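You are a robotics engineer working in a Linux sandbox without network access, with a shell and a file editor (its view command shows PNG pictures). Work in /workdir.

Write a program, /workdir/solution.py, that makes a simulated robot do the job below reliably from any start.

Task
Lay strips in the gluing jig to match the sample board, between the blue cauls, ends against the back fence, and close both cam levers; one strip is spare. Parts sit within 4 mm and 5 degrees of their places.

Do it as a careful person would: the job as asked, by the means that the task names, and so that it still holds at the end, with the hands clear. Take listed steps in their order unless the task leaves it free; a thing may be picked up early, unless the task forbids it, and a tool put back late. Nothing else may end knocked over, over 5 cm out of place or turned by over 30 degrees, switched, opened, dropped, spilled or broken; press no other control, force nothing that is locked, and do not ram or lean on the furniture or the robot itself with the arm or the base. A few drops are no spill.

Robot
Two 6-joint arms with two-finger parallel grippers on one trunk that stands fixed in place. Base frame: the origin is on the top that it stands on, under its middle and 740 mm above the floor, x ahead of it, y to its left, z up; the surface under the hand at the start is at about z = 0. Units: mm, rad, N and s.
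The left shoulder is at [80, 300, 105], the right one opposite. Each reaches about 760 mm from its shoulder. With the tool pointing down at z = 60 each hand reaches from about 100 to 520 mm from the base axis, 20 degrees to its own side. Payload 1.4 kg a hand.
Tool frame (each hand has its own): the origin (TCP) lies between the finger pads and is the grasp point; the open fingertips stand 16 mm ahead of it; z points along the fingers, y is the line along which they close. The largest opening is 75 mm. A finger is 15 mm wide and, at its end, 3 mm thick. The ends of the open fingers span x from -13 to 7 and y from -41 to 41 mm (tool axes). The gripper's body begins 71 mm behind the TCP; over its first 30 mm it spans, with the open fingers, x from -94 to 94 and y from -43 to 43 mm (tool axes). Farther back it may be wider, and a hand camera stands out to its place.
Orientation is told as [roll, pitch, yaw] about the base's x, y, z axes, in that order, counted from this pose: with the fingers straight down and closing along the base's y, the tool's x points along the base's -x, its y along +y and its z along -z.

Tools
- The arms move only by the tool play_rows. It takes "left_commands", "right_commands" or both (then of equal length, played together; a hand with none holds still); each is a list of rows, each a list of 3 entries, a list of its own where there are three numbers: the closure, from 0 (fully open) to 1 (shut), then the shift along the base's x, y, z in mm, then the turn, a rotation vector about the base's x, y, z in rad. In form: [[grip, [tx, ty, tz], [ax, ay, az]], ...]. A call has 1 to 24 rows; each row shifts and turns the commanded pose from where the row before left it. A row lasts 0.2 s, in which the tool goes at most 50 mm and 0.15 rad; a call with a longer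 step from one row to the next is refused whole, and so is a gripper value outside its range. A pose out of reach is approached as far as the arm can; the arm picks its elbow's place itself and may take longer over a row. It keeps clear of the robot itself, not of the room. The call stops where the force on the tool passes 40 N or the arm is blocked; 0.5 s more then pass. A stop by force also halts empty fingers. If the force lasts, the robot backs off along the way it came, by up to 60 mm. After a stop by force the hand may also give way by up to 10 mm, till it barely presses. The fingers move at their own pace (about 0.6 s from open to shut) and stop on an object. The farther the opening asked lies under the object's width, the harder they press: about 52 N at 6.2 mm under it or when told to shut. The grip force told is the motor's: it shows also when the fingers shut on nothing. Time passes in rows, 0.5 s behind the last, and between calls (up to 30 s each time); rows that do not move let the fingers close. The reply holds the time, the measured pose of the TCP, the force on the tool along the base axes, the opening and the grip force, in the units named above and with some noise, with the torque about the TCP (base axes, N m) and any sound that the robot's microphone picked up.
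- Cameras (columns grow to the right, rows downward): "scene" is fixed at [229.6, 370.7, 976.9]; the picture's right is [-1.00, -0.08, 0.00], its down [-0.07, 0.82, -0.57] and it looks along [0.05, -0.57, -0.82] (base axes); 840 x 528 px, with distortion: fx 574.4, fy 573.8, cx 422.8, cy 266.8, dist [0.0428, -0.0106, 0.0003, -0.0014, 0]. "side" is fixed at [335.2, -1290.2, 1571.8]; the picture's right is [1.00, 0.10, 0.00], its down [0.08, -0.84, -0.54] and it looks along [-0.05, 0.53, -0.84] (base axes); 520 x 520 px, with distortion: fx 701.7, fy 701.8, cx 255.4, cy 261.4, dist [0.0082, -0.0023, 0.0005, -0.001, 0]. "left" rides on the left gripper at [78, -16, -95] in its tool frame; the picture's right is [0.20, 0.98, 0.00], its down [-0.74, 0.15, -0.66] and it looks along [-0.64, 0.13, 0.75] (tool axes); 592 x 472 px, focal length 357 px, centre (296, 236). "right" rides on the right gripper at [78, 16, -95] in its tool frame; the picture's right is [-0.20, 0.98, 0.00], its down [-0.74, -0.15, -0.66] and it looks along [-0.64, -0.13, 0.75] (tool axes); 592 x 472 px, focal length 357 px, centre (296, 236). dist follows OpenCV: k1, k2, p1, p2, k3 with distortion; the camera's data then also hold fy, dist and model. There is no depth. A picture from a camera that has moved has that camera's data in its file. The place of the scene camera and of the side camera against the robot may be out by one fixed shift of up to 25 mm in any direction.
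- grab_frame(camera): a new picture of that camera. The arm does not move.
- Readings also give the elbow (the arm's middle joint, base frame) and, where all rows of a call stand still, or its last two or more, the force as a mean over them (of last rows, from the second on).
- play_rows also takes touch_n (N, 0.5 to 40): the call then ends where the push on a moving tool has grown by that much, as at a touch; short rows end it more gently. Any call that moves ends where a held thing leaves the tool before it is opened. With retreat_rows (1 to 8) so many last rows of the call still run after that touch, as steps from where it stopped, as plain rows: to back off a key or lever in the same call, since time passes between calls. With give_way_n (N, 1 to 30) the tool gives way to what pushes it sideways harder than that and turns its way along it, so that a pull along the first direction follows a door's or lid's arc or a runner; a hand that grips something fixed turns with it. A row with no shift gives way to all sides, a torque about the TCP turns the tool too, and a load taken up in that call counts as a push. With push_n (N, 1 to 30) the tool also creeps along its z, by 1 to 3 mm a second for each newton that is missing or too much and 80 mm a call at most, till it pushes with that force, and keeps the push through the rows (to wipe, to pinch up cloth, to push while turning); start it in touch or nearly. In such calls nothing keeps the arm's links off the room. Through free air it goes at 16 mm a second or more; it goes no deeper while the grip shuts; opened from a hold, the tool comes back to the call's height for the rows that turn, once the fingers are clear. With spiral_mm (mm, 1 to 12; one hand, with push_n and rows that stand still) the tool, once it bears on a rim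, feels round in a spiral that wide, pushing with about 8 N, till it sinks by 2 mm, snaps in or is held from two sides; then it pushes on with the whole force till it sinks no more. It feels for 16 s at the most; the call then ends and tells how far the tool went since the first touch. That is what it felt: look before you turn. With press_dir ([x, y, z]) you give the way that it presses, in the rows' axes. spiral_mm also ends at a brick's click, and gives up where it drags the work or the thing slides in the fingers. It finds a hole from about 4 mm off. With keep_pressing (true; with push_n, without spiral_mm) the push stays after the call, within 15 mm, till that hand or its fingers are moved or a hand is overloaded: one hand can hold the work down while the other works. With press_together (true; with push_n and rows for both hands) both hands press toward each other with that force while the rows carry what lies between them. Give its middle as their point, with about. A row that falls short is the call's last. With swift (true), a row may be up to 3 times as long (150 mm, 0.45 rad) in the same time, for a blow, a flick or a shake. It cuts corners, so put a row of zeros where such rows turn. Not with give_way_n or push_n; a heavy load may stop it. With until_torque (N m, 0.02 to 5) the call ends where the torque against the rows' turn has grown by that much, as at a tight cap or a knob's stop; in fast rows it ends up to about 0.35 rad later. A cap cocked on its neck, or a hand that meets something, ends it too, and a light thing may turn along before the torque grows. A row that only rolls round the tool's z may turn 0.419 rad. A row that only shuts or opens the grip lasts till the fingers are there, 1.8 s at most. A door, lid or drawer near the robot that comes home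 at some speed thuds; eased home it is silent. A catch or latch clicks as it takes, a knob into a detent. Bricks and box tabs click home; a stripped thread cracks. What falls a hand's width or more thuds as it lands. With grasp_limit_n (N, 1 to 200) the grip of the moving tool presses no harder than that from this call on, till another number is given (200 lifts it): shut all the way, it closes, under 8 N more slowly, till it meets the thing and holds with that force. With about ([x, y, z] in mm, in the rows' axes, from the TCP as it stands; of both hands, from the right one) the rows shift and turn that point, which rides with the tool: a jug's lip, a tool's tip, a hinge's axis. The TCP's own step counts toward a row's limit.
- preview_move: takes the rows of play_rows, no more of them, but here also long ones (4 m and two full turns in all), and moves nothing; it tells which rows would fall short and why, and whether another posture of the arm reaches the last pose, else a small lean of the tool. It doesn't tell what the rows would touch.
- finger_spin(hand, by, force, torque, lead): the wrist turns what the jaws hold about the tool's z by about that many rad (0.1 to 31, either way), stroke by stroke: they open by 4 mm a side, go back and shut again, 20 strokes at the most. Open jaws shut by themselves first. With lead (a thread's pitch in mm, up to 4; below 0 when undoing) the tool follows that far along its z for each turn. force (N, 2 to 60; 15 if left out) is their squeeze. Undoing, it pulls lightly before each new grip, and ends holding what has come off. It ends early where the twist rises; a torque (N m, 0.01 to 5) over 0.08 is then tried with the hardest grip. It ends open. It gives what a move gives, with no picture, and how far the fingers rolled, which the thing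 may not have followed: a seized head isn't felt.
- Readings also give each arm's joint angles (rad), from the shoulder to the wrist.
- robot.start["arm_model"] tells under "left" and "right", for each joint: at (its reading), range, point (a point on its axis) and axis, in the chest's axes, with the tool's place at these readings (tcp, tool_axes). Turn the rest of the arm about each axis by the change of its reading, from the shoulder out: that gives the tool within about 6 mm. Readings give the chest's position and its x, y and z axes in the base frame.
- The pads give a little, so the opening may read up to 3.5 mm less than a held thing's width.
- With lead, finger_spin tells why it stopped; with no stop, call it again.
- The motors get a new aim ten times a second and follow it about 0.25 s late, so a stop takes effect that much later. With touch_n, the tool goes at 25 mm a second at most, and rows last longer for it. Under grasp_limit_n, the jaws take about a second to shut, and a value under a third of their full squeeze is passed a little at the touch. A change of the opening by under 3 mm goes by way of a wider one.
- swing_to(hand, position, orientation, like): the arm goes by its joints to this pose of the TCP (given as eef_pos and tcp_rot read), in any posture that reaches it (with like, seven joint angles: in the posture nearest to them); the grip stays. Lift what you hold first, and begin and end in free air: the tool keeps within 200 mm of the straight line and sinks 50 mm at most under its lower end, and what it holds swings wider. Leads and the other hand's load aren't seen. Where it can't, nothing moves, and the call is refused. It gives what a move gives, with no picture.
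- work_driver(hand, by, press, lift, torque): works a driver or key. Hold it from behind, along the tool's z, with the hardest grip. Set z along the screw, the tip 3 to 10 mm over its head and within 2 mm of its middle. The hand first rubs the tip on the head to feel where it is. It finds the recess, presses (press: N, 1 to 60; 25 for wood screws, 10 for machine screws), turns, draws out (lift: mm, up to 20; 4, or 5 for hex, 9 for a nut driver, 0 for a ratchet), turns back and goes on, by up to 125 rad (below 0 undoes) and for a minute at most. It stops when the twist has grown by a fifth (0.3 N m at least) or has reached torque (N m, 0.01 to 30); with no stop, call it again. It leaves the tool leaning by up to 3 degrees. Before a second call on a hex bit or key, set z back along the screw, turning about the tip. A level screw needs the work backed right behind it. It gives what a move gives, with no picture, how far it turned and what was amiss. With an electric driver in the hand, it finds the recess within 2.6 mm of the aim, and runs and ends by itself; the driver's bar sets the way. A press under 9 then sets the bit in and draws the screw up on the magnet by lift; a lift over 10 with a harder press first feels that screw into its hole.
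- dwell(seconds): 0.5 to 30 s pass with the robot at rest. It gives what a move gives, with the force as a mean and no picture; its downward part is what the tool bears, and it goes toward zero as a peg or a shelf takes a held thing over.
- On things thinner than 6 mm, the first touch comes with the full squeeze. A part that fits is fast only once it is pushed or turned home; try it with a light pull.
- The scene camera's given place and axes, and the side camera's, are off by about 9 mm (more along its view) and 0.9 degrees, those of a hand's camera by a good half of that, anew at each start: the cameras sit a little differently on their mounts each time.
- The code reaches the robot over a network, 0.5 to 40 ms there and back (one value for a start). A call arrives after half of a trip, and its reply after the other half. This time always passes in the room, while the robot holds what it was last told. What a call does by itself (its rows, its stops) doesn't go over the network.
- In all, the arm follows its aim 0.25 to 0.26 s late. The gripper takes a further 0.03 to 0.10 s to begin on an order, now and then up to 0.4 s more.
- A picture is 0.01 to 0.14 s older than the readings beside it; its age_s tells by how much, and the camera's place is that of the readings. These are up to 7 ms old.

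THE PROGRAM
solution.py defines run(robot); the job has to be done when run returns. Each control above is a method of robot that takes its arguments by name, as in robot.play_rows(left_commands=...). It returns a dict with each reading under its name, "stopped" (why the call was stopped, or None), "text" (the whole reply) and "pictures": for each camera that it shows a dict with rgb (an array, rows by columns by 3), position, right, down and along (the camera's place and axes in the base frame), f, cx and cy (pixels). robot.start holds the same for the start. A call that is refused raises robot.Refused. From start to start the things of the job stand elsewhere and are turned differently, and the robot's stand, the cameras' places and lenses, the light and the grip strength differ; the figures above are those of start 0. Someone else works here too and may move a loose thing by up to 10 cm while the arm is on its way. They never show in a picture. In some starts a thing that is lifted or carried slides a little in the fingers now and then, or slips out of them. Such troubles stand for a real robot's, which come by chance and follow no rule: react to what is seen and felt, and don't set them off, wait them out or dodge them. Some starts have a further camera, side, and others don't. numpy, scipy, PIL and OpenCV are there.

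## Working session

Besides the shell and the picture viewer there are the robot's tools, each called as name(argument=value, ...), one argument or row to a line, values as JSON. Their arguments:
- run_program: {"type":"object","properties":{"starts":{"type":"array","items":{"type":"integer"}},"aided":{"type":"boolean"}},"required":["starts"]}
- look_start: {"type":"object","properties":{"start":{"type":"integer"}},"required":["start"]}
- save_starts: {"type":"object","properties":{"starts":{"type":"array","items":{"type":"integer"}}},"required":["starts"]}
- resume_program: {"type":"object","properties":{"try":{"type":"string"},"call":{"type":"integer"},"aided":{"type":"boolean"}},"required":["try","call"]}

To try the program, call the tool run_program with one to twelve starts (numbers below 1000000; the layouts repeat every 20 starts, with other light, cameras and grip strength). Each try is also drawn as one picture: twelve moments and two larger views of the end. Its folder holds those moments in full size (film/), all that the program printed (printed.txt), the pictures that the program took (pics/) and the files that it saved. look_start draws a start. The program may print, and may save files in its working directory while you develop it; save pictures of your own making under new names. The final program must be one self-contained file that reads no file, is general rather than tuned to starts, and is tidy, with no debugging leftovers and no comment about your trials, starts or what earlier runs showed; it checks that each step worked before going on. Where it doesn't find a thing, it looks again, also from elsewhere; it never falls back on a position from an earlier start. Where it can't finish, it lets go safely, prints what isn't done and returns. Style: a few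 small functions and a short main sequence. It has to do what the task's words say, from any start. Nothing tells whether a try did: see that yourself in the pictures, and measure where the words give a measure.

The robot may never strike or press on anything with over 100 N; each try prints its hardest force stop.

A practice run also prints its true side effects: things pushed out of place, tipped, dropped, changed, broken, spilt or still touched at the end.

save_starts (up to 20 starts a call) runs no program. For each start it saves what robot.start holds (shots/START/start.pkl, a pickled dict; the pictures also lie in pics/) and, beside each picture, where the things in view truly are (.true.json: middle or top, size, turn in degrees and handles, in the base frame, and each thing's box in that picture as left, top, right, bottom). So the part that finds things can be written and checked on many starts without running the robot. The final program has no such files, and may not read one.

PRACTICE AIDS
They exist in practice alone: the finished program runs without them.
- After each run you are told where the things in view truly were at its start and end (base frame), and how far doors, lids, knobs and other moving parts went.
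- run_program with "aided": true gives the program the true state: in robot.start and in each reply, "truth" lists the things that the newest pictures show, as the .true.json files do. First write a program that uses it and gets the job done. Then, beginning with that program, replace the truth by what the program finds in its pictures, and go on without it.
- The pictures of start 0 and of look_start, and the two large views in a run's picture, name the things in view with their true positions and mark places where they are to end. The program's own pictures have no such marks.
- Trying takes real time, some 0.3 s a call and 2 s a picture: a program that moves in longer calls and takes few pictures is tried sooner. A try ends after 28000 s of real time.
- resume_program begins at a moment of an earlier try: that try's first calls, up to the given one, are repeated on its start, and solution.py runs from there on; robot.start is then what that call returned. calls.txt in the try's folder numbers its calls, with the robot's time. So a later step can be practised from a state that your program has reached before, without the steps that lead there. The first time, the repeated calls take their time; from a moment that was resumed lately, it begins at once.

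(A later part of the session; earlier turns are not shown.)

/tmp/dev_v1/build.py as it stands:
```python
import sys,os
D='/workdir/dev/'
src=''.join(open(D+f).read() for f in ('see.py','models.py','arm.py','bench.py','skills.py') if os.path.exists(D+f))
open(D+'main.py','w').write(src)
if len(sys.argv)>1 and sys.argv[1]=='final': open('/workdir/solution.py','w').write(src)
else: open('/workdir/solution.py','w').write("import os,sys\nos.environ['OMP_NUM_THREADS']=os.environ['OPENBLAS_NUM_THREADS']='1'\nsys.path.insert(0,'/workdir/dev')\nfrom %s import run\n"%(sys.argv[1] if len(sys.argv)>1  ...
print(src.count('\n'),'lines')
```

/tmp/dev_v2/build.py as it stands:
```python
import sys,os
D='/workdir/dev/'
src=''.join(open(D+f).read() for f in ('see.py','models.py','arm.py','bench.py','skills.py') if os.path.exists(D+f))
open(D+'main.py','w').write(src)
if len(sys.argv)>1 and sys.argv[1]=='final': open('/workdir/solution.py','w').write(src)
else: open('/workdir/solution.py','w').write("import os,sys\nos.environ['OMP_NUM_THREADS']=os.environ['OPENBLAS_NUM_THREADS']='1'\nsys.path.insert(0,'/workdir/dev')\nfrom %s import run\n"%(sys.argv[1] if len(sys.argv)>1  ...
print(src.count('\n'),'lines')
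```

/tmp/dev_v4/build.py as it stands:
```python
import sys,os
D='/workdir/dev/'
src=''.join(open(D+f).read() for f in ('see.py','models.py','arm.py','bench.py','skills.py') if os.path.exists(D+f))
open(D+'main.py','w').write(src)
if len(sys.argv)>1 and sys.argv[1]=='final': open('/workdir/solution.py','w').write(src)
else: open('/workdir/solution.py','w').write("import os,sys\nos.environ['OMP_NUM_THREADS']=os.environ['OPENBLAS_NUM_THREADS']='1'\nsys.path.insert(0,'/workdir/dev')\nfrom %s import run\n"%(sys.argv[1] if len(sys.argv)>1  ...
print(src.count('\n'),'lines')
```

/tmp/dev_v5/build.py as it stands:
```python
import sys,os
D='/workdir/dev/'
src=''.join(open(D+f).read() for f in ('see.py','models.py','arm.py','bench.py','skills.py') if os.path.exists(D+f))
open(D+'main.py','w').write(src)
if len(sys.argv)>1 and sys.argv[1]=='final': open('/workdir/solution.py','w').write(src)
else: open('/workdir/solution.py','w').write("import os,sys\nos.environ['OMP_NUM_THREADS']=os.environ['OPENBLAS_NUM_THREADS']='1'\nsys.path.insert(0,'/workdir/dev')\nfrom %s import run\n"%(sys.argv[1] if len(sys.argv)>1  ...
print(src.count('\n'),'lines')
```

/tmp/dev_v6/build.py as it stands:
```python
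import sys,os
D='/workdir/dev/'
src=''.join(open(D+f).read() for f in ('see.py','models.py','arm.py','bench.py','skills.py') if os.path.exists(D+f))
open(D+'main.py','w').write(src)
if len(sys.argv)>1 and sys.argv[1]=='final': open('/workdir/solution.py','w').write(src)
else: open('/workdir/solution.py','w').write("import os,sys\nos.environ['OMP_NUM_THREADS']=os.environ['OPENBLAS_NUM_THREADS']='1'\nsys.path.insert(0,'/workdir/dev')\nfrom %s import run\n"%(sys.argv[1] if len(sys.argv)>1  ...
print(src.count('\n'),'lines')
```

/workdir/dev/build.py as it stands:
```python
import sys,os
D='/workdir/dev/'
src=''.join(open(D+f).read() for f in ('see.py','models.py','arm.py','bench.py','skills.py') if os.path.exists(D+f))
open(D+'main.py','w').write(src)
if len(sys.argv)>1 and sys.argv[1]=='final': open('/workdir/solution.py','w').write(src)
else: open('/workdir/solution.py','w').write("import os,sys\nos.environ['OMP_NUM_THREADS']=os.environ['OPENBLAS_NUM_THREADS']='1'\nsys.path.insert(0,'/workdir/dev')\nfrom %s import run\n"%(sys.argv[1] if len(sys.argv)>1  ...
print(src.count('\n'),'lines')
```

run_program(
  starts=[8,108,128,328],
  aided=true,
)

```text
start 8: the program ran to its end; ended at 89 s after 66 calls; force stops 0; side effects: none; picture: runs/045_start8/film.png
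truly, at the start (base frame, mm): blue caul middle [186.0, 75.0, 20.0], turned -7.0 degrees; wide walnut strip middle [175.0, -652.0, 11.0], turned -3.0 degrees; narrow maple strip middle [248.0, 19.0, 11.0], turned -1.0 degrees; narrow padauk strip middle [304.0, -586.0, 11.0], turned 2.0 degrees; narrow maple strip middle [467.0, 11.0, 11.0], turned -3.0 degrees; wide cherry strip middle [110.0, 43.0, 11.0], turned 5.0 degrees; narrow maple strip middle [40.0, -544.0, 11.0], turned -10.0 degrees; narrow padauk strip middle [348.0, 30.0, 11.0], turned 2.0 degrees; narrow maple strip middle [444.0, -592.0, 11.0], turned 12.0 degrees; wide walnut strip middle [295.0, 14.0, 11.0], turned -4.0 degrees; blue caul middle [350.0, -616.0, 20.0], turned 1.0 degrees; striped sample board middle [553.0, -255.0, 125.0], turned -90.0 degrees; far cam lever middle [289.0, -430.0, 31.0], turned to 0.0 degrees (shut 0.0, open 100.0); near cam lever middle [179.0, -430.0, 31.0], turned to 0.0 degrees (shut 0.0, open 100.0); narrow walnut strip middle [235.0, -625.0, 11.0], turned 1.0 degrees
truly, at the end (base frame, mm): blue caul middle [186.0, 75.0, 20.0], turned -7.0 degrees; wide walnut strip middle [175.0, -652.0, 11.0], turned -3.0 degrees; narrow maple strip middle [240.0, -299.0, 23.0], turned -90.0 degrees; narrow padauk strip middle [304.0, -586.0, 11.0], turned 2.0 degrees; narrow maple strip middle [467.0, 11.0, 11.0], turned -3.0 degrees; wide cherry strip middle [110.0, 43.0, 11.0], turned 5.0 degrees; narrow maple strip middle [40.0, -544.0, 11.0], turned -10.0 degrees; narrow padauk strip middle [348.0, 30.0, 11.0], turned 2.0 degrees; narrow maple strip middle [444.0, -592.0, 11.0], turned 12.0 degrees; wide walnut strip middle [295.0, 14.0, 11.0], turned -4.0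 degrees; blue caul middle [350.0, -616.0, 20.0], turned 1.0 degrees; near cam lever middle [179.0, -430.0, 31.0], turned to 0.0 degrees (shut 0.0, open 100.0); far cam lever middle [289.0, -430.0, 31.0], turned to 0.0 degrees (shut 0.0, open 100.0); narrow walnut strip middle [235.0, -625.0, 11.0], turned 1.0 degrees; striped sample board middle [553.0, -255.0, 125.0], turned -90.0 degrees
truly, parts that move: far cam lever turns from 0 (shut) to 100 (open) degrees: 0 at the start, 0 to 0 on the way, 0 at the end; near cam lever turns from 0 (shut) to 100 (open) degrees: 0 at the start, 0 to 0 on the way, 0 at the end
blind 0
laid

64 calls 89s real 183s
VERDICT FAIL -54,225,z-12,a83 55,189,z-12,a86 0,-101 108,244,z-12,a-88 0,-69 -130,298,z-12,a-85 0,-19 64,-290,z-12,a-88 0,13 -65,-317,z-12,a87 110,-256,z-12,a-89 [0, 0]

start 108: the program ran to its end; ended at 129 s after 91 calls; force stops 0; side effects: none; picture: runs/045_start108/film.png
truly, at the start (base frame, mm): blue caul middle [186.0, 75.0, 20.0], turned -7.0 degrees; wide walnut strip middle [175.0, -652.0, 11.0], turned -3.0 degrees; narrow maple strip middle [248.0, 19.0, 11.0], turned -1.0 degrees; narrow padauk strip middle [304.0, -586.0, 11.0], turned 2.0 degrees; narrow maple strip middle [467.0, 11.0, 11.0], turned -3.0 degrees; wide cherry strip middle [110.0, 43.0, 11.0], turned 5.0 degrees; narrow maple strip middle [40.0, -544.0, 11.0], turned -10.0 degrees; narrow padauk strip middle [348.0, 30.0, 11.0], turned 2.0 degrees; narrow maple strip middle [444.0, -592.0, 11.0], turned 12.0 degrees; wide walnut strip middle [295.0, 14.0, 11.0], turned -4.0 degrees; blue caul middle [350.0, -616.0, 20.0], turned 1.0 degrees; striped sample board middle [553.0, -255.0, 125.0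], turned -90.0 degrees; far cam lever middle [289.0, -430.0, 31.0], turned to 0.0 degrees (shut 0.0, open 100.0); near cam lever middle [179.0, -430.0, 31.0], turned to 0.0 degrees (shut 0.0, open 100.0); narrow walnut strip middle [235.0, -625.0, 11.0], turned 1.0 degrees
truly, at the end (base frame, mm): blue caul middle [186.0, 75.0, 20.0], turned -7.0 degrees; wide walnut strip middle [175.0, -652.0, 11.0], turned -3.0 degrees; narrow maple strip middle [240.0, -298.0, 23.0], turned -89.0 degrees; narrow padauk strip middle [304.0, -586.0, 11.0], turned 2.0 degrees; narrow maple strip middle [467.0, 11.0, 11.0], turned -3.0 degrees; wide cherry strip middle [110.0, 43.0, 11.0], turned 5.0 degrees; narrow maple strip middle [40.0, -544.0, 11.0], turned -10.0 degrees; narrow padauk strip middle [348.0, 30.0, 11.0], turned 2.0 degrees; narrow maple strip middle [444.0, -592.0, 11.0], turned 12.0 degrees; wide walnut strip middle [302.0, 95.0, 11.0], turned -4.0 degrees; blue caul middle [350.0, -616.0, 20.0], turned 1.0 degrees; near cam lever middle [179.0, -430.0, 31.0], turned to 0.0 degrees (shut 0.0, open 100.0); far cam lever middle [289.0, -430.0, 31.0], turned to 0.0 degrees (shut 0.0, open 100.0); narrow walnut strip middle [235.0, -625.0, 11.0], turned 1.0 degrees; striped sample board middle [553.0, -255.0, 125.0], turned -90.0 degrees
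truly, parts that move: far cam lever turns from 0 (shut) to 100 (open) degrees: 0 at the start, 0 to 0 on the way, 0 at the end; near cam lever turns from 0 (shut) to 100 (open) degrees: 0 at the start, 0 to 0 on the way, 0 at the end
blind 1
laid
setback: a pose is out of the right arm's reach / setback: a pose is out of the right arm's reach / setback: a pose is out of the right arm's reach
89 calls 129s real 267s
VERDICT FAIL -54,225,z-12,a83 62,270,z-12,a86 0,-100,a1 108,244,z-12,a-88 0,-68,a1 -130,298,z-12,a-85 0,-18,a1 64,-290,z-12,a-88 0,14,a1 -65,-317,z-12,a87 110,-256,z-12,a-89 [0, 0]

start 128: the program ran to its end; ended at 120 s after 88 calls; force stops 0; side effects: none; picture: runs/045_start128/film.png
truly, at the start (base frame, mm): blue caul middle [186.0, 75.0, 20.0], turned -7.0 degrees; wide walnut strip middle [175.0, -652.0, 11.0], turned -3.0 degrees; narrow maple strip middle [248.0, 19.0, 11.0], turned -1.0 degrees; narrow padauk strip middle [304.0, -586.0, 11.0], turned 2.0 degrees; narrow maple strip middle [467.0, 11.0, 11.0], turned -3.0 degrees; wide cherry strip middle [110.0, 43.0, 11.0], turned 5.0 degrees; narrow maple strip middle [40.0, -544.0, 11.0], turned -10.0 degrees; narrow padauk strip middle [348.0, 30.0, 11.0], turned 2.0 degrees; narrow maple strip middle [444.0, -592.0, 11.0], turned 12.0 degrees; wide walnut strip middle [295.0, 14.0, 11.0], turned -4.0 degrees; blue caul middle [350.0, -616.0, 20.0], turned 1.0 degrees; striped sample board middle [553.0, -255.0, 125.0], turned -90.0 degrees; far cam lever middle [289.0, -430.0, 31.0], turned to 0.0 degrees (shut 0.0, open 100.0); near cam lever middle [179.0, -430.0, 31.0], turned to 0.0 degrees (shut 0.0, open 100.0); narrow walnut strip middle [235.0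, -625.0, 11.0], turned 1.0 degrees
truly, at the end (base frame, mm): blue caul middle [186.0, 75.0, 20.0], turned -7.0 degrees; wide walnut strip middle [175.0, -652.0, 11.0], turned -3.0 degrees; narrow maple strip middle [240.0, -299.0, 23.0], turned -90.0 degrees; narrow padauk strip middle [304.0, -586.0, 11.0], turned 2.0 degrees; narrow maple strip middle [467.0, 11.0, 11.0], turned -3.0 degrees; wide cherry strip middle [110.0, 43.0, 11.0], turned 5.0 degrees; narrow maple strip middle [40.0, -544.0, 11.0], turned -10.0 degrees; narrow padauk strip middle [348.0, 30.0, 11.0], turned 2.0 degrees; narrow maple strip middle [444.0, -592.0, 11.0], turned 12.0 degrees; wide walnut strip middle [295.0, 14.0, 11.0], turned -4.0 degrees; blue caul middle [350.0, -616.0, 20.0], turned 1.0 degrees; near cam lever middle [179.0, -430.0, 31.0], turned to 0.0 degrees (shut 0.0, open 100.0); far cam lever middle [289.0, -430.0, 31.0], turned to 0.0 degrees (shut 0.0, open 100.0); narrow walnut strip middle [235.0, -625.0, 11.0], turned 1.0 degrees; striped sample board middle [553.0, -255.0, 125.0], turned -90.0 degrees
truly, parts that move: far cam lever turns from 0 (shut) to 100 (open) degrees: 0 at the start, 0 to 0 on the way, 0 at the end; near cam lever turns from 0 (shut) to 100 (open) degrees: 0 at the start, 0 to 0 on the way, 0 at the end
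blind 1
laid
setback: a pose is out of the right arm's reach / setback: a pose is out of the right arm's reach / setback: a pose is out of the right arm's reach
86 calls 120s real 241s
VERDICT FAIL -54,225,z-12,a83 55,189,z-12,a86 0,-101 108,244,z-12,a-88 0,-69 -130,298,z-12,a-85 0,-19 64,-290,z-12,a-88 0,13 -65,-317,z-12,a87 110,-256,z-12,a-89 [0, 0]

start 328: the program ran to its end; ended at 125 s after 93 calls; force stops 0; side effects: none; picture: runs/045_start328/film.png
truly, at the start (base frame, mm): blue caul middle [186.0, 75.0, 20.0], turned -7.0 degrees; wide walnut strip middle [175.0, -652.0, 11.0], turned -3.0 degrees; narrow maple strip middle [248.0, 19.0, 11.0], turned -1.0 degrees; narrow padauk strip middle [304.0, -586.0, 11.0], turned 2.0 degrees; narrow maple strip middle [467.0, 11.0, 11.0], turned -3.0 degrees; wide cherry strip middle [110.0, 43.0, 11.0], turned 5.0 degrees; narrow maple strip middle [40.0, -544.0, 11.0], turned -10.0 degrees; narrow padauk strip middle [348.0, 30.0, 11.0], turned 2.0 degrees; narrow maple strip middle [444.0, -592.0, 11.0], turned 12.0 degrees; wide walnut strip middle [295.0, 14.0, 11.0], turned -4.0 degrees; blue caul middle [350.0, -616.0, 20.0], turned 1.0 degrees; striped sample board middle [553.0, -255.0, 125.0], turned -90.0 degrees; far cam lever middle [289.0, -430.0, 31.0], turned to 0.0 degrees (shut 0.0, open 100.0); near cam lever middle [179.0, -430.0, 31.0], turned to 0.0 degrees (shut 0.0, open 100.0); narrow walnut strip middle [235.0, -625.0, 11.0], turned 1.0 degrees
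truly, at the end (base frame, mm): blue caul middle [186.0, 75.0, 20.0], turned -7.0 degrees; wide walnut strip middle [175.0, -652.0, 11.0], turned -3.0 degrees; narrow maple strip middle [240.0, -298.0, 23.0], turned -89.0 degrees; narrow padauk strip middle [304.0, -586.0, 11.0], turned 2.0 degrees; narrow maple strip middle [467.0, 11.0, 11.0], turned -3.0 degrees; wide cherry strip middle [110.0, 43.0, 11.0], turned 5.0 degrees; narrow maple strip middle [40.0, -544.0, 11.0], turned -10.0 degrees; narrow padauk strip middle [348.0, 30.0, 11.0], turned 2.0 degrees; narrow maple strip middle [444.0, -592.0, 11.0], turned 12.0 degrees; wide walnut strip middle [295.0, 14.0, 11.0], turned -4.0 degrees; blue caul middle [350.0, -616.0, 20.0], turned 1.0 degrees; near cam lever middle [179.0, -430.0, 31.0], turned to 0.0 degrees (shut 0.0, open 100.0); far cam lever middle [289.0, -430.0, 31.0], turned to 0.0 degrees (shut 0.0, open 100.0); narrow walnut strip middle [235.0, -625.0, 11.0], turned 1.0 degrees; striped sample board middle [553.0, -255.0, 125.0], turned -90.0 degrees
truly, parts that move: far cam lever turns from 0 (shut) to 100 (open) degrees: 0 at the start, 0 to 0 on the way, 0 at the end; near cam lever turns from 0 (shut) to 100 (open) degrees: 0 at the start, 0 to 0 on the way, 0 at the end
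blind 1
laid
setback: a pose is out of the right arm's reach / setback: a pose is out of the right arm's reach / setback: a pose is out of the right arm's reach
91 calls 125s real 221s
VERDICT FAIL -54,225,z-12,a83 55,189,z-12,a86 0,-100,a1 108,244,z-12,a-88 0,-68,a1 -130,298,z-12,a-85 0,-18,a1 64,-290,z-12,a-88 0,14,a1 -65,-317,z-12,a87 110,-256,z-12,a-89 [0, 0]
```

```bash
cd /workdir/dev; for s in 8 108; do echo == $s; grep -E "> (pick|lay|set_aside)|GRASP|PRINT" ../runs/045_start$s/log.txt | cut -c1-110; done; echo; grep -n -E "wide w" ../runs/045_start108/log.txt | cut -c1-520 | head -8; grep -l "wide w\[302,95" ../runs/*_start108/log.txt; python3 build.py final; cp ../solution.py solution_v9.py; cd ..; python3 -c "import solution; print('ok')"; awk 'length>120' solution.py | wc -l
```

```text
== 8
[16 22s] > pick right maple [247, 16, 11] 90
[21 33s] GRASP back -0 lean 10 roll 0 open 20 j3 95 maple 0.84 fill 0.94
[27 40s] > set_aside 
[38 53s] > pick right maple [241, 39, 11] 90
[42 59s] GRASP back -20 lean 0 roll 0 open 28 j3 70 maple 0.85 fill 0.94
[48 66s] > lay 
== 108
[16 23s] > pick right maple [271, 21, 11] 89
[21 35s] GRASP back 0 lean 10 roll 0 open 20 j3 95 maple 0.84 fill 0.93
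[31 46s] > lay 
[36 55s] PRINT setback: a pose is out of the right arm's reach
[38 58s] > lay 
[43 63s] PRINT setback: a pose is out of the right arm's reach
[45 66s] > lay 
[50 72s] PRINT setback: a pose is out of the right arm's reach
[52 75s] > set_aside 
[62 89s] > pick right maple [261, 20, 11] 90
[66 96s] GRASP back -0 lean -10 roll -0 open 28 j3 73 maple 0.86 fill 0.94
[73 105s] > lay 

3:[12 14s] survey o002 2.7s scene  +(wide walnut [318, 10, 11] 85) +(wide walnut [194, -650, 11] 86) +(padauk [324, -586, 11] 93) +(padauk [371, 29, 11] 90) +(maple [57, -539, 11] 79) +(narrow walnut [254, -624, 11] 90) +(caul [211, 66, 20] 79) +(maple [492, 5, 11] 88) +(maple [467, -594, 11] 103) +(caul [370, -614, 20] 92) +(maple [271, 21, 11] 89) | caul[-11.6,1.8,0.0,-2.9] MISS cherry[110,43,11]
9:[19 32s] look o006 1.8s [12.5, -10.6, -1.1, -2.2, 1.3, 0.4] [780.0, 0.69] -(wide walnut [317, 9, 11] 83) +(wide walnut [327, 96, 11] 83) | *maple[0.5,7.6,0.0,-1.3]
1827 lines
ok
0
```

View /workdir/runs/045_start108/film.png

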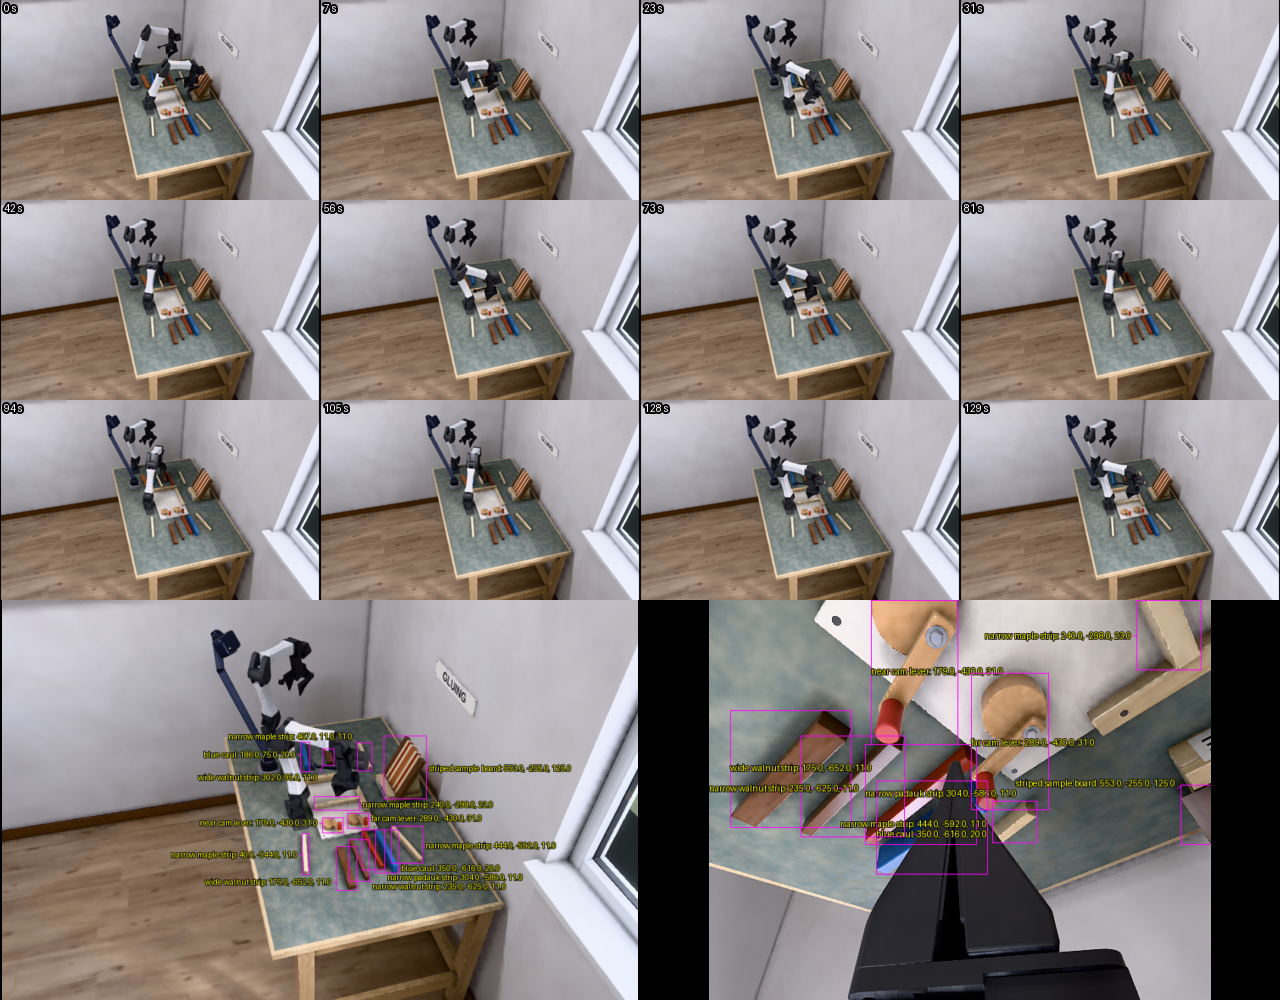

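run_program(
  starts=[348,321,322,323,324,325],
)

```text
start 348: the program ran to its end; ended at 722 s after 450 calls; force stops 0; side effects: none; picture: runs/046_start348/film.png
truly, at the start (base frame, mm): blue caul middle [186.0, 75.0, 20.0], turned -7.0 degrees; wide walnut strip middle [175.0, -652.0, 11.0], turned -3.0 degrees; narrow maple strip middle [248.0, 19.0, 11.0], turned -1.0 degrees; narrow padauk strip middle [304.0, -586.0, 11.0], turned 2.0 degrees; narrow maple strip middle [467.0, 11.0, 11.0], turned -3.0 degrees; wide cherry strip middle [110.0, 43.0, 11.0], turned 5.0 degrees; narrow maple strip middle [40.0, -544.0, 11.0], turned -10.0 degrees; narrow padauk strip middle [348.0, 30.0, 11.0], turned 2.0 degrees; narrow maple strip middle [444.0, -592.0, 11.0], turned 12.0 degrees; wide walnut strip middle [295.0, 14.0, 11.0], turned -4.0 degrees; blue caul middle [350.0, -616.0, 20.0], turned 1.0 degrees; striped sample board middle [553.0, -255.0, 125.0], turned -90.0 degrees; far cam lever middle [289.0, -430.0, 31.0], turned to 0.0 degrees (shut 0.0, open 100.0); near cam lever middle [179.0, -430.0, 31.0], turned to 0.0 degrees (shut 0.0, open 100.0); narrow walnut strip middle [235.0, -625.0, 11.0], turned 1.0 degrees
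truly, at the end (base frame, mm): blue caul middle [240.0, -150.0, 32.0], turned -90.0 degrees; wide walnut strip middle [240.0, -335.0, 23.0], turned 90.0 degrees; narrow maple strip middle [239.0, -198.0, 23.0], turned -90.0 degrees; narrow padauk strip middle [240.0, -296.0, 23.0], turned 90.0 degrees; narrow maple strip middle [240.0, -312.0, 23.0], turned -90.0 degrees; wide cherry strip middle [240.0, -255.0, 23.0], turned -90.0 degrees; narrow maple strip middle [240.0, -230.0, 23.0], turned 90.0 degrees; narrow padauk strip middle [240.0, -214.0, 23.0], turned -90.0 degrees; narrow maple strip middle [239.0, -280.0, 23.0], turned 90.0 degrees; wide walnut strip middle [240.0, -175.0, 23.0], turned -90.0 degrees; blue caul middle [240.0, -360.0, 32.0], turned 90.0 degrees; near cam lever middle [175.0, -404.0, 31.0], turned to 100.0 degrees (shut 0.0, open 100.0); far cam lever middle [285.0, -404.0, 31.0], turned to 100.0 degrees (shut 0.0, open 100.0); narrow walnut strip middle [235.0, -625.0, 11.0], turned 1.0 degrees; striped sample board middle [553.0, -255.0, 125.0], turned -90.0 degrees
truly, parts that move: far cam lever turns from 0 (shut) to 100 (open) degrees: 0 at the start, 0 to 100 on the way, 100 at the end; near cam lever turns from 0 (shut) to 100 (open) degrees: 0 at the start, 0 to 100 on the way, 100 at the end
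done

start 321: the program ran to its end; ended at 815 s after 506 calls; force stops 0; side effects: none; picture: runs/046_start321/film.png
truly, at the start (base frame, mm): blue caul middle [244.0, 59.0, 20.0], turned 21.0 degrees; wide walnut strip middle [286.0, -557.0, 11.0], turned -2.0 degrees; narrow maple strip middle [327.0, 78.0, 11.0], turned -6.0 degrees; narrow padauk strip middle [398.0, -590.0, 11.0], turned -3.0 degrees; narrow maple strip middle [512.0, 104.0, 11.0], turned -2.0 degrees; wide cherry strip middle [115.0, -56.0, 11.0], turned 2.0 degrees; narrow maple strip middle [144.0, -509.0, 11.0], turned -163.0 degrees; narrow padauk strip middle [452.0, 60.0, 11.0], turned 5.0 degrees; narrow maple strip middle [611.0, -457.0, 11.0], turned 3.0 degrees; wide walnut strip middle [383.0, 69.0, 11.0], turned 3.0 degrees; blue caul middle [457.0, -617.0, 20.0], turned -3.0 degrees; narrow walnut strip middle [335.0, -575.0, 11.0], turned 1.0 degrees; near cam lever middle [279.0, -380.0, 31.0], turned to 0.0 degrees (shut 0.0, open 100.0); far cam lever middle [389.0, -380.0, 31.0], turned to 0.0 degrees (shut 0.0, open 100.0)
truly, at the end (base frame, mm): blue caul middle [340.0, -100.0, 32.0], turned -90.0 degrees; wide walnut strip middle [340.0, -285.0, 23.0], turned 90.0 degrees; narrow maple strip middle [340.0, -148.0, 23.0], turned -90.0 degrees; narrow padauk strip middle [340.0, -164.0, 23.0], turned 90.0 degrees; narrow maple strip middle [339.0, -262.0, 23.0], turned -90.0 degrees; wide cherry strip middle [339.0, -205.0, 23.0], turned -90.0 degrees; narrow maple strip middle [340.0, -180.0, 23.0], turned -90.0 degrees; narrow padauk strip middle [340.0, -246.0, 23.0], turned 90.0 degrees; narrow maple strip middle [340.0,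 -230.0, 23.0], turned -90.0 degrees; wide walnut strip middle [339.0, -125.0, 23.0], turned -90.0 degrees; blue caul middle [340.0, -310.0, 32.0], turned 90.0 degrees; near cam lever middle [275.0, -354.0, 31.0], turned to 100.0 degrees (shut 0.0, open 100.0); far cam lever middle [385.0, -354.0, 31.0], turned to 100.0 degrees (shut 0.0, open 100.0); narrow walnut strip middle [335.0, -575.0, 11.0], turned 1.0 degrees
truly, parts that move: near cam lever turns from 0 (shut) to 100 (open) degrees: 0 at the start, 0 to 100 on the way, 100 at the end; far cam lever turns from 0 (shut) to 100 (open) degrees: 0 at the start, 0 to 100 on the way, 100 at the end
setback: what seemed a cherry is a wide walnut
done

start 322: the program ran to its end; ended at 867 s after 539 calls; force stops 0; side effects: none; picture: runs/046_start322/film.png
truly, at the start (base frame, mm): blue caul middle [257.0, 196.0, 20.0], turned -4.0 degrees; wide walnut strip middle [272.0, -460.0, 11.0], turned -2.0 degrees; narrow maple strip middle [310.0, 213.0, 11.0], turned -7.0 degrees; narrow padauk strip middle [384.0, -501.0, 11.0], turned 7.0 degrees; narrow maple strip middle [572.0, 262.0, 11.0], turned -163.0 degrees; wide cherry strip middle [167.0, 63.0, 11.0], turned -9.0 degrees; narrow maple strip middle [166.0, -447.0, 11.0], turned -31.0 degrees; narrow padauk strip middle [439.0, 172.0, 11.0], turned 0.0 degrees; narrow maple strip middle [599.0, -331.0, 11.0], turned -6.0 degrees; wide walnut strip middle [387.0, 188.0, 11.0], turned 1.0 degrees; blue caul middle [451.0, -525.0, 20.0], turned -5.0 degrees; narrow walnut strip middle [335.0, -475.0, 11.0], turned 1.0 degrees; near cam lever middle [279.0, -280.0, 31.0], turned to 0.0 degrees (shut 0.0, open 100.0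); far cam lever middle [389.0, -280.0, 31.0], turned to 0.0 degrees (shut 0.0, open 100.0)
truly, at the end (base frame, mm): blue caul middle [340.0, -210.0, 32.0], turned -90.0 degrees; wide walnut strip middle [340.0, -185.0, 23.0], turned 90.0 degrees; narrow maple strip middle [340.0, -80.0, 23.0], turned -90.0 degrees; narrow padauk strip middle [339.0, -64.0, 23.0], turned 90.0 degrees; narrow maple strip middle [340.0, -162.0, 23.0], turned -90.0 degrees; wide cherry strip middle [339.0, -105.0, 23.0], turned -90.0 degrees; narrow maple strip middle [340.0, -48.0, 23.0], turned -90.0 degrees; narrow padauk strip middle [340.0, -146.0, 23.0], turned 90.0 degrees; narrow maple strip middle [340.0, -130.0, 23.0], turned -90.0 degrees; wide walnut strip middle [340.0, -25.0, 23.0], turned -90.0 degrees; blue caul middle [340.0, 0.0, 32.0], turned -90.0 degrees; narrow walnut strip middle [335.0, -475.0, 11.0], turned 1.0 degrees; near cam lever middle [275.0, -254.0, 31.0], turned to 100.0 degrees (shut 0.0, open 100.0); far cam lever middle [385.0, -254.0, 31.0], turned to 100.0 degrees (shut 0.0, open 100.0)
truly, parts that move: near cam lever turns from 0 (shut) to 100 (open) degrees: 0 at the start, 0 to 100 on the way, 100 at the end; far cam lever turns from 0 (shut) to 100 (open) degrees: 0 at the start, 0 to 100 on the way, 100 at the end
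setback: the padauk isn't where it was
done

start 323: the program ran to its end; ended at 820 s after 511 calls; force stops 0; side effects: none; picture: runs/046_start323/film.png
truly, at the start (base frame, mm): blue caul middle [288.0, 126.0, 20.0], turned -178.0 degrees; wide walnut strip middle [278.0, -514.0, 11.0], turned -5.0 degrees; narrow maple strip middle [342.0, 122.0, 11.0], turned 4.0 degrees; narrow padauk strip middle [375.0, -572.0, 11.0], turned 2.0 degrees; narrow maple strip middle [601.0, 123.0, 11.0], turned 7.0 degrees; wide cherry strip middle [215.0, 130.0, 11.0], turned -15.0 degrees; narrow maple strip middle [126.0, -461.0, 11.0], turned -8.0 degrees; narrow padauk strip middle [467.0, 107.0, 11.0], turned 8.0 degrees; narrow maple strip middle [634.0, -418.0, 11.0], turned 11.0 degrees; wide walnut strip middle [396.0, 170.0, 11.0], turned -3.0 degrees; blue caul middle [433.0, -503.0, 20.0], turned -1.0 degrees; narrow walnut strip middle [335.0, -525.0, 11.0], turned 1.0 degrees; near cam lever middle [279.0, -330.0, 31.0], turned to 0.0 degrees (shut 0.0, open 100.0); far cam lever middle [389.0, -330.0, 31.0], turned to 0.0 degrees (shut 0.0, open 100.0)
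truly, at the end (base frame, mm): blue caul middle [340.0, -260.0, 32.0], turned 90.0 degrees; wide walnut strip middle [340.0, -75.0, 23.0], turned 90.0 degrees; narrow maple strip middle [340.0, -98.0, 23.0], turned -90.0 degrees; narrow padauk strip middle [340.0, -114.0, 23.0], turned 90.0 degrees; narrow maple strip middle [339.0, -212.0, 23.0], turned 90.0 degrees; wide cherry strip middle [340.0, -155.0, 23.0], turned -90.0 degrees; narrow maple strip middle [340.0, -130.0, 23.0], turned 90.0 degrees; narrow padauk strip middle [340.0, -196.0, 23.0], turned -90.0 degrees; narrow maple strip middle [338.0, -180.0, 23.0], turned -90.0 degrees; wide walnut strip middle [340.0, -235.0, 23.0], turned -90.0 degrees; blue caul middle [340.0, -50.0, 32.0], turned 90.0 degrees; near cam lever middle [275.0, -304.0, 31.0], turned to 100.0 degrees (shut 0.0, open 100.0); narrow walnut strip middle [335.0, -525.0, 11.0], turned 1.0 degrees; far cam lever middle [385.0, -304.0, 31.0], turned to 100.0 degrees (shut 0.0, open 100.0)
truly, parts that move: near cam lever turns from 0 (shut) to 100 (open) degrees: 0 at the start, 0 to 100 on the way, 100 at the end; far cam lever turns from 0 (shut) to 100 (open) degrees: 0 at the start, 0 to 100 on the way, 100 at the end
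setback: what seemed a wide walnut is a narrow walnut
done

start 324: the program ran to its end; ended at 852 s after 521 calls; force stops 0; side effects: none; picture: runs/046_start324/film.png
truly, at the start (base frame, mm): blue caul middle [229.0, 46.0, 20.0], turned -19.0 degrees; wide walnut strip middle [167.0, -521.0, 11.0], turned 10.0 degrees; narrow maple strip middle [308.0, 120.0, 11.0], turned -8.0 degrees; narrow padauk strip middle [384.0, -568.0, 11.0], turned -4.0 degrees; narrow maple strip middle [547.0, 153.0, 11.0], turned 169.0 degrees; wide cherry strip middle [130.0, 7.0, 11.0], turned 2.0 degrees; narrow maple strip middle [243.0, -591.0, 11.0], turned 3.0 degrees; narrow padauk strip middle [452.0, 60.0, 11.0], turned 6.0 degrees; narrow maple strip middle [585.0, -474.0, 11.0], turned 9.0 degrees; wide walnut strip middle [387.0, 72.0, 11.0], turned 7.0 degrees; blue caul middle [433.0, -593.0, 20.0], turned -2.0 degrees; narrow walnut strip middle [335.0, -575.0, 11.0], turned 1.0 degrees; near cam lever middle [279.0, -380.0, 31.0], turned to 0.0 degrees (shut 0.0, open 100.0); far cam lever middle [389.0, -380.0, 31.0], turned to 0.0 degrees (shut 0.0, open 100.0)
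truly, at the end (base frame, mm): blue caul middle [340.0, -100.0, 32.0], turned -90.0 degrees; wide walnut strip middle [340.0, -125.0, 23.0], turned 90.0 degrees; narrow maple strip middle [340.0, -180.0, 23.0], turned -90.0 degrees; narrow padauk strip middle [340.0, -164.0, 23.0], turned 90.0 degrees; narrow maple strip middle [340.0, -262.0, 23.0], turned 90.0 degrees; wide cherry strip middle [339.0, -205.0, 23.0], turned -90.0 degrees; narrow maple strip middle [340.0, -148.0, 23.0], turned 90.0 degrees; narrow padauk strip middle [340.0, -246.0, 23.0], turned -90.0 degrees; narrow maple strip middle [340.0, -230.0, 23.0], turned -90.0 degrees; wide walnut strip middle [340.0, -285.0, 23.0], turned -90.0 degrees; blue caul middle [340.0, -310.0, 32.0], turned 90.0 degrees; near cam lever middle [275.0, -354.0, 31.0], turned to 100.0 degrees (shut 0.0, open 100.0); far cam lever middle [385.0, -354.0, 31.0], turned to 100.0 degrees (shut 0.0, open 100.0); narrow walnut strip middle [332.0, -576.0, 11.0], turned 3.0 degrees
truly, parts that move: near cam lever turns from 0 (shut) to 100 (open) degrees: 0 at the start, 0 to 100 on the way, 100 at the end; far cam lever turns from 0 (shut) to 100 (open) degrees: 0 at the start, 0 to 100 on the way, 100 at the end
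setback: the right arm: stopped in row 12 (right hand): the held thing left the tool; the commanded pose is now the measured one
done

start 325: the program ran to its end; ended at 735 s after 467 calls; force stops 0; side effects: none; picture: runs/046_start325/film.png
truly, at the start (base frame, mm): blue caul middle [213.0, 69.0, 20.0], turned 19.0 degrees; wide walnut strip middle [275.0, -584.0, 11.0], turned 2.0 degrees; narrow maple strip middle [293.0, 101.0, 11.0], turned -4.0 degrees; narrow padauk strip middle [394.0, -586.0, 11.0], turned 9.0 degrees; narrow maple strip middle [558.0, 53.0, 11.0], turned 30.0 degrees; wide cherry strip middle [113.0, -33.0, 11.0], turned 6.0 degrees; narrow maple strip middle [135.0, -542.0, 11.0], turned -32.0 degrees; narrow padauk strip middle [466.0, 93.0, 11.0], turned 1.0 degrees; narrow maple strip middle [577.0, -433.0, 11.0], turned -150.0 degrees; wide walnut strip middle [395.0, 78.0, 11.0], turned -3.0 degrees; blue caul middle [454.0, -616.0, 20.0], turned 0.0 degrees; narrow walnut strip middle [335.0, -575.0, 11.0], turned 1.0 degrees; near cam lever middle [279.0, -380.0, 31.0], turned to 0.0 degrees (shut 0.0, open 100.0); far cam lever middle [389.0, -380.0, 31.0], turned to 0.0 degrees (shut 0.0, open 100.0)
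truly, at the end (base frame, mm): blue caul middle [340.0, -100.0, 32.0], turned -90.0 degrees; wide walnut strip middle [340.0, -125.0, 23.0], turned 90.0 degrees; narrow maple strip middle [340.0, -148.0, 23.0], turned -90.0 degrees; narrow padauk strip middle [340.0, -164.0, 23.0], turned 90.0 degrees; narrow maple strip middle [339.0, -262.0, 23.0], turned -90.0 degrees; wide cherry strip middle [339.0, -205.0, 23.0], turned -90.0 degrees; narrow maple strip middle [340.0, -180.0, 23.0], turned 90.0 degrees; narrow padauk strip middle [339.0, -246.0, 23.0], turned -90.0 degrees; narrow maple strip middle [340.0, -230.0, 23.0], turned -90.0 degrees; wide walnut strip middle [340.0, -285.0, 23.0], turned -90.0 degrees; blue caul middle [340.0, -310.0, 32.0], turned 90.0 degrees; near cam lever middle [275.0, -354.0, 31.0], turned to 100.0 degrees (shut 0.0, open 100.0); far cam lever middle [385.0, -354.0, 31.0], turned to 100.0 degrees (shut 0.0, open 100.0); narrow walnut strip middle [335.0, -575.0, 11.0], turned 1.0 degrees
truly, parts that move: near cam lever turns from 0 (shut) to 100 (open) degrees: 0 at the start, 0 to 100 on the way, 100 at the end; far cam lever turns from 0 (shut) to 100 (open) degrees: 0 at the start, 0 to 100 on the way, 100 at the end
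done
```

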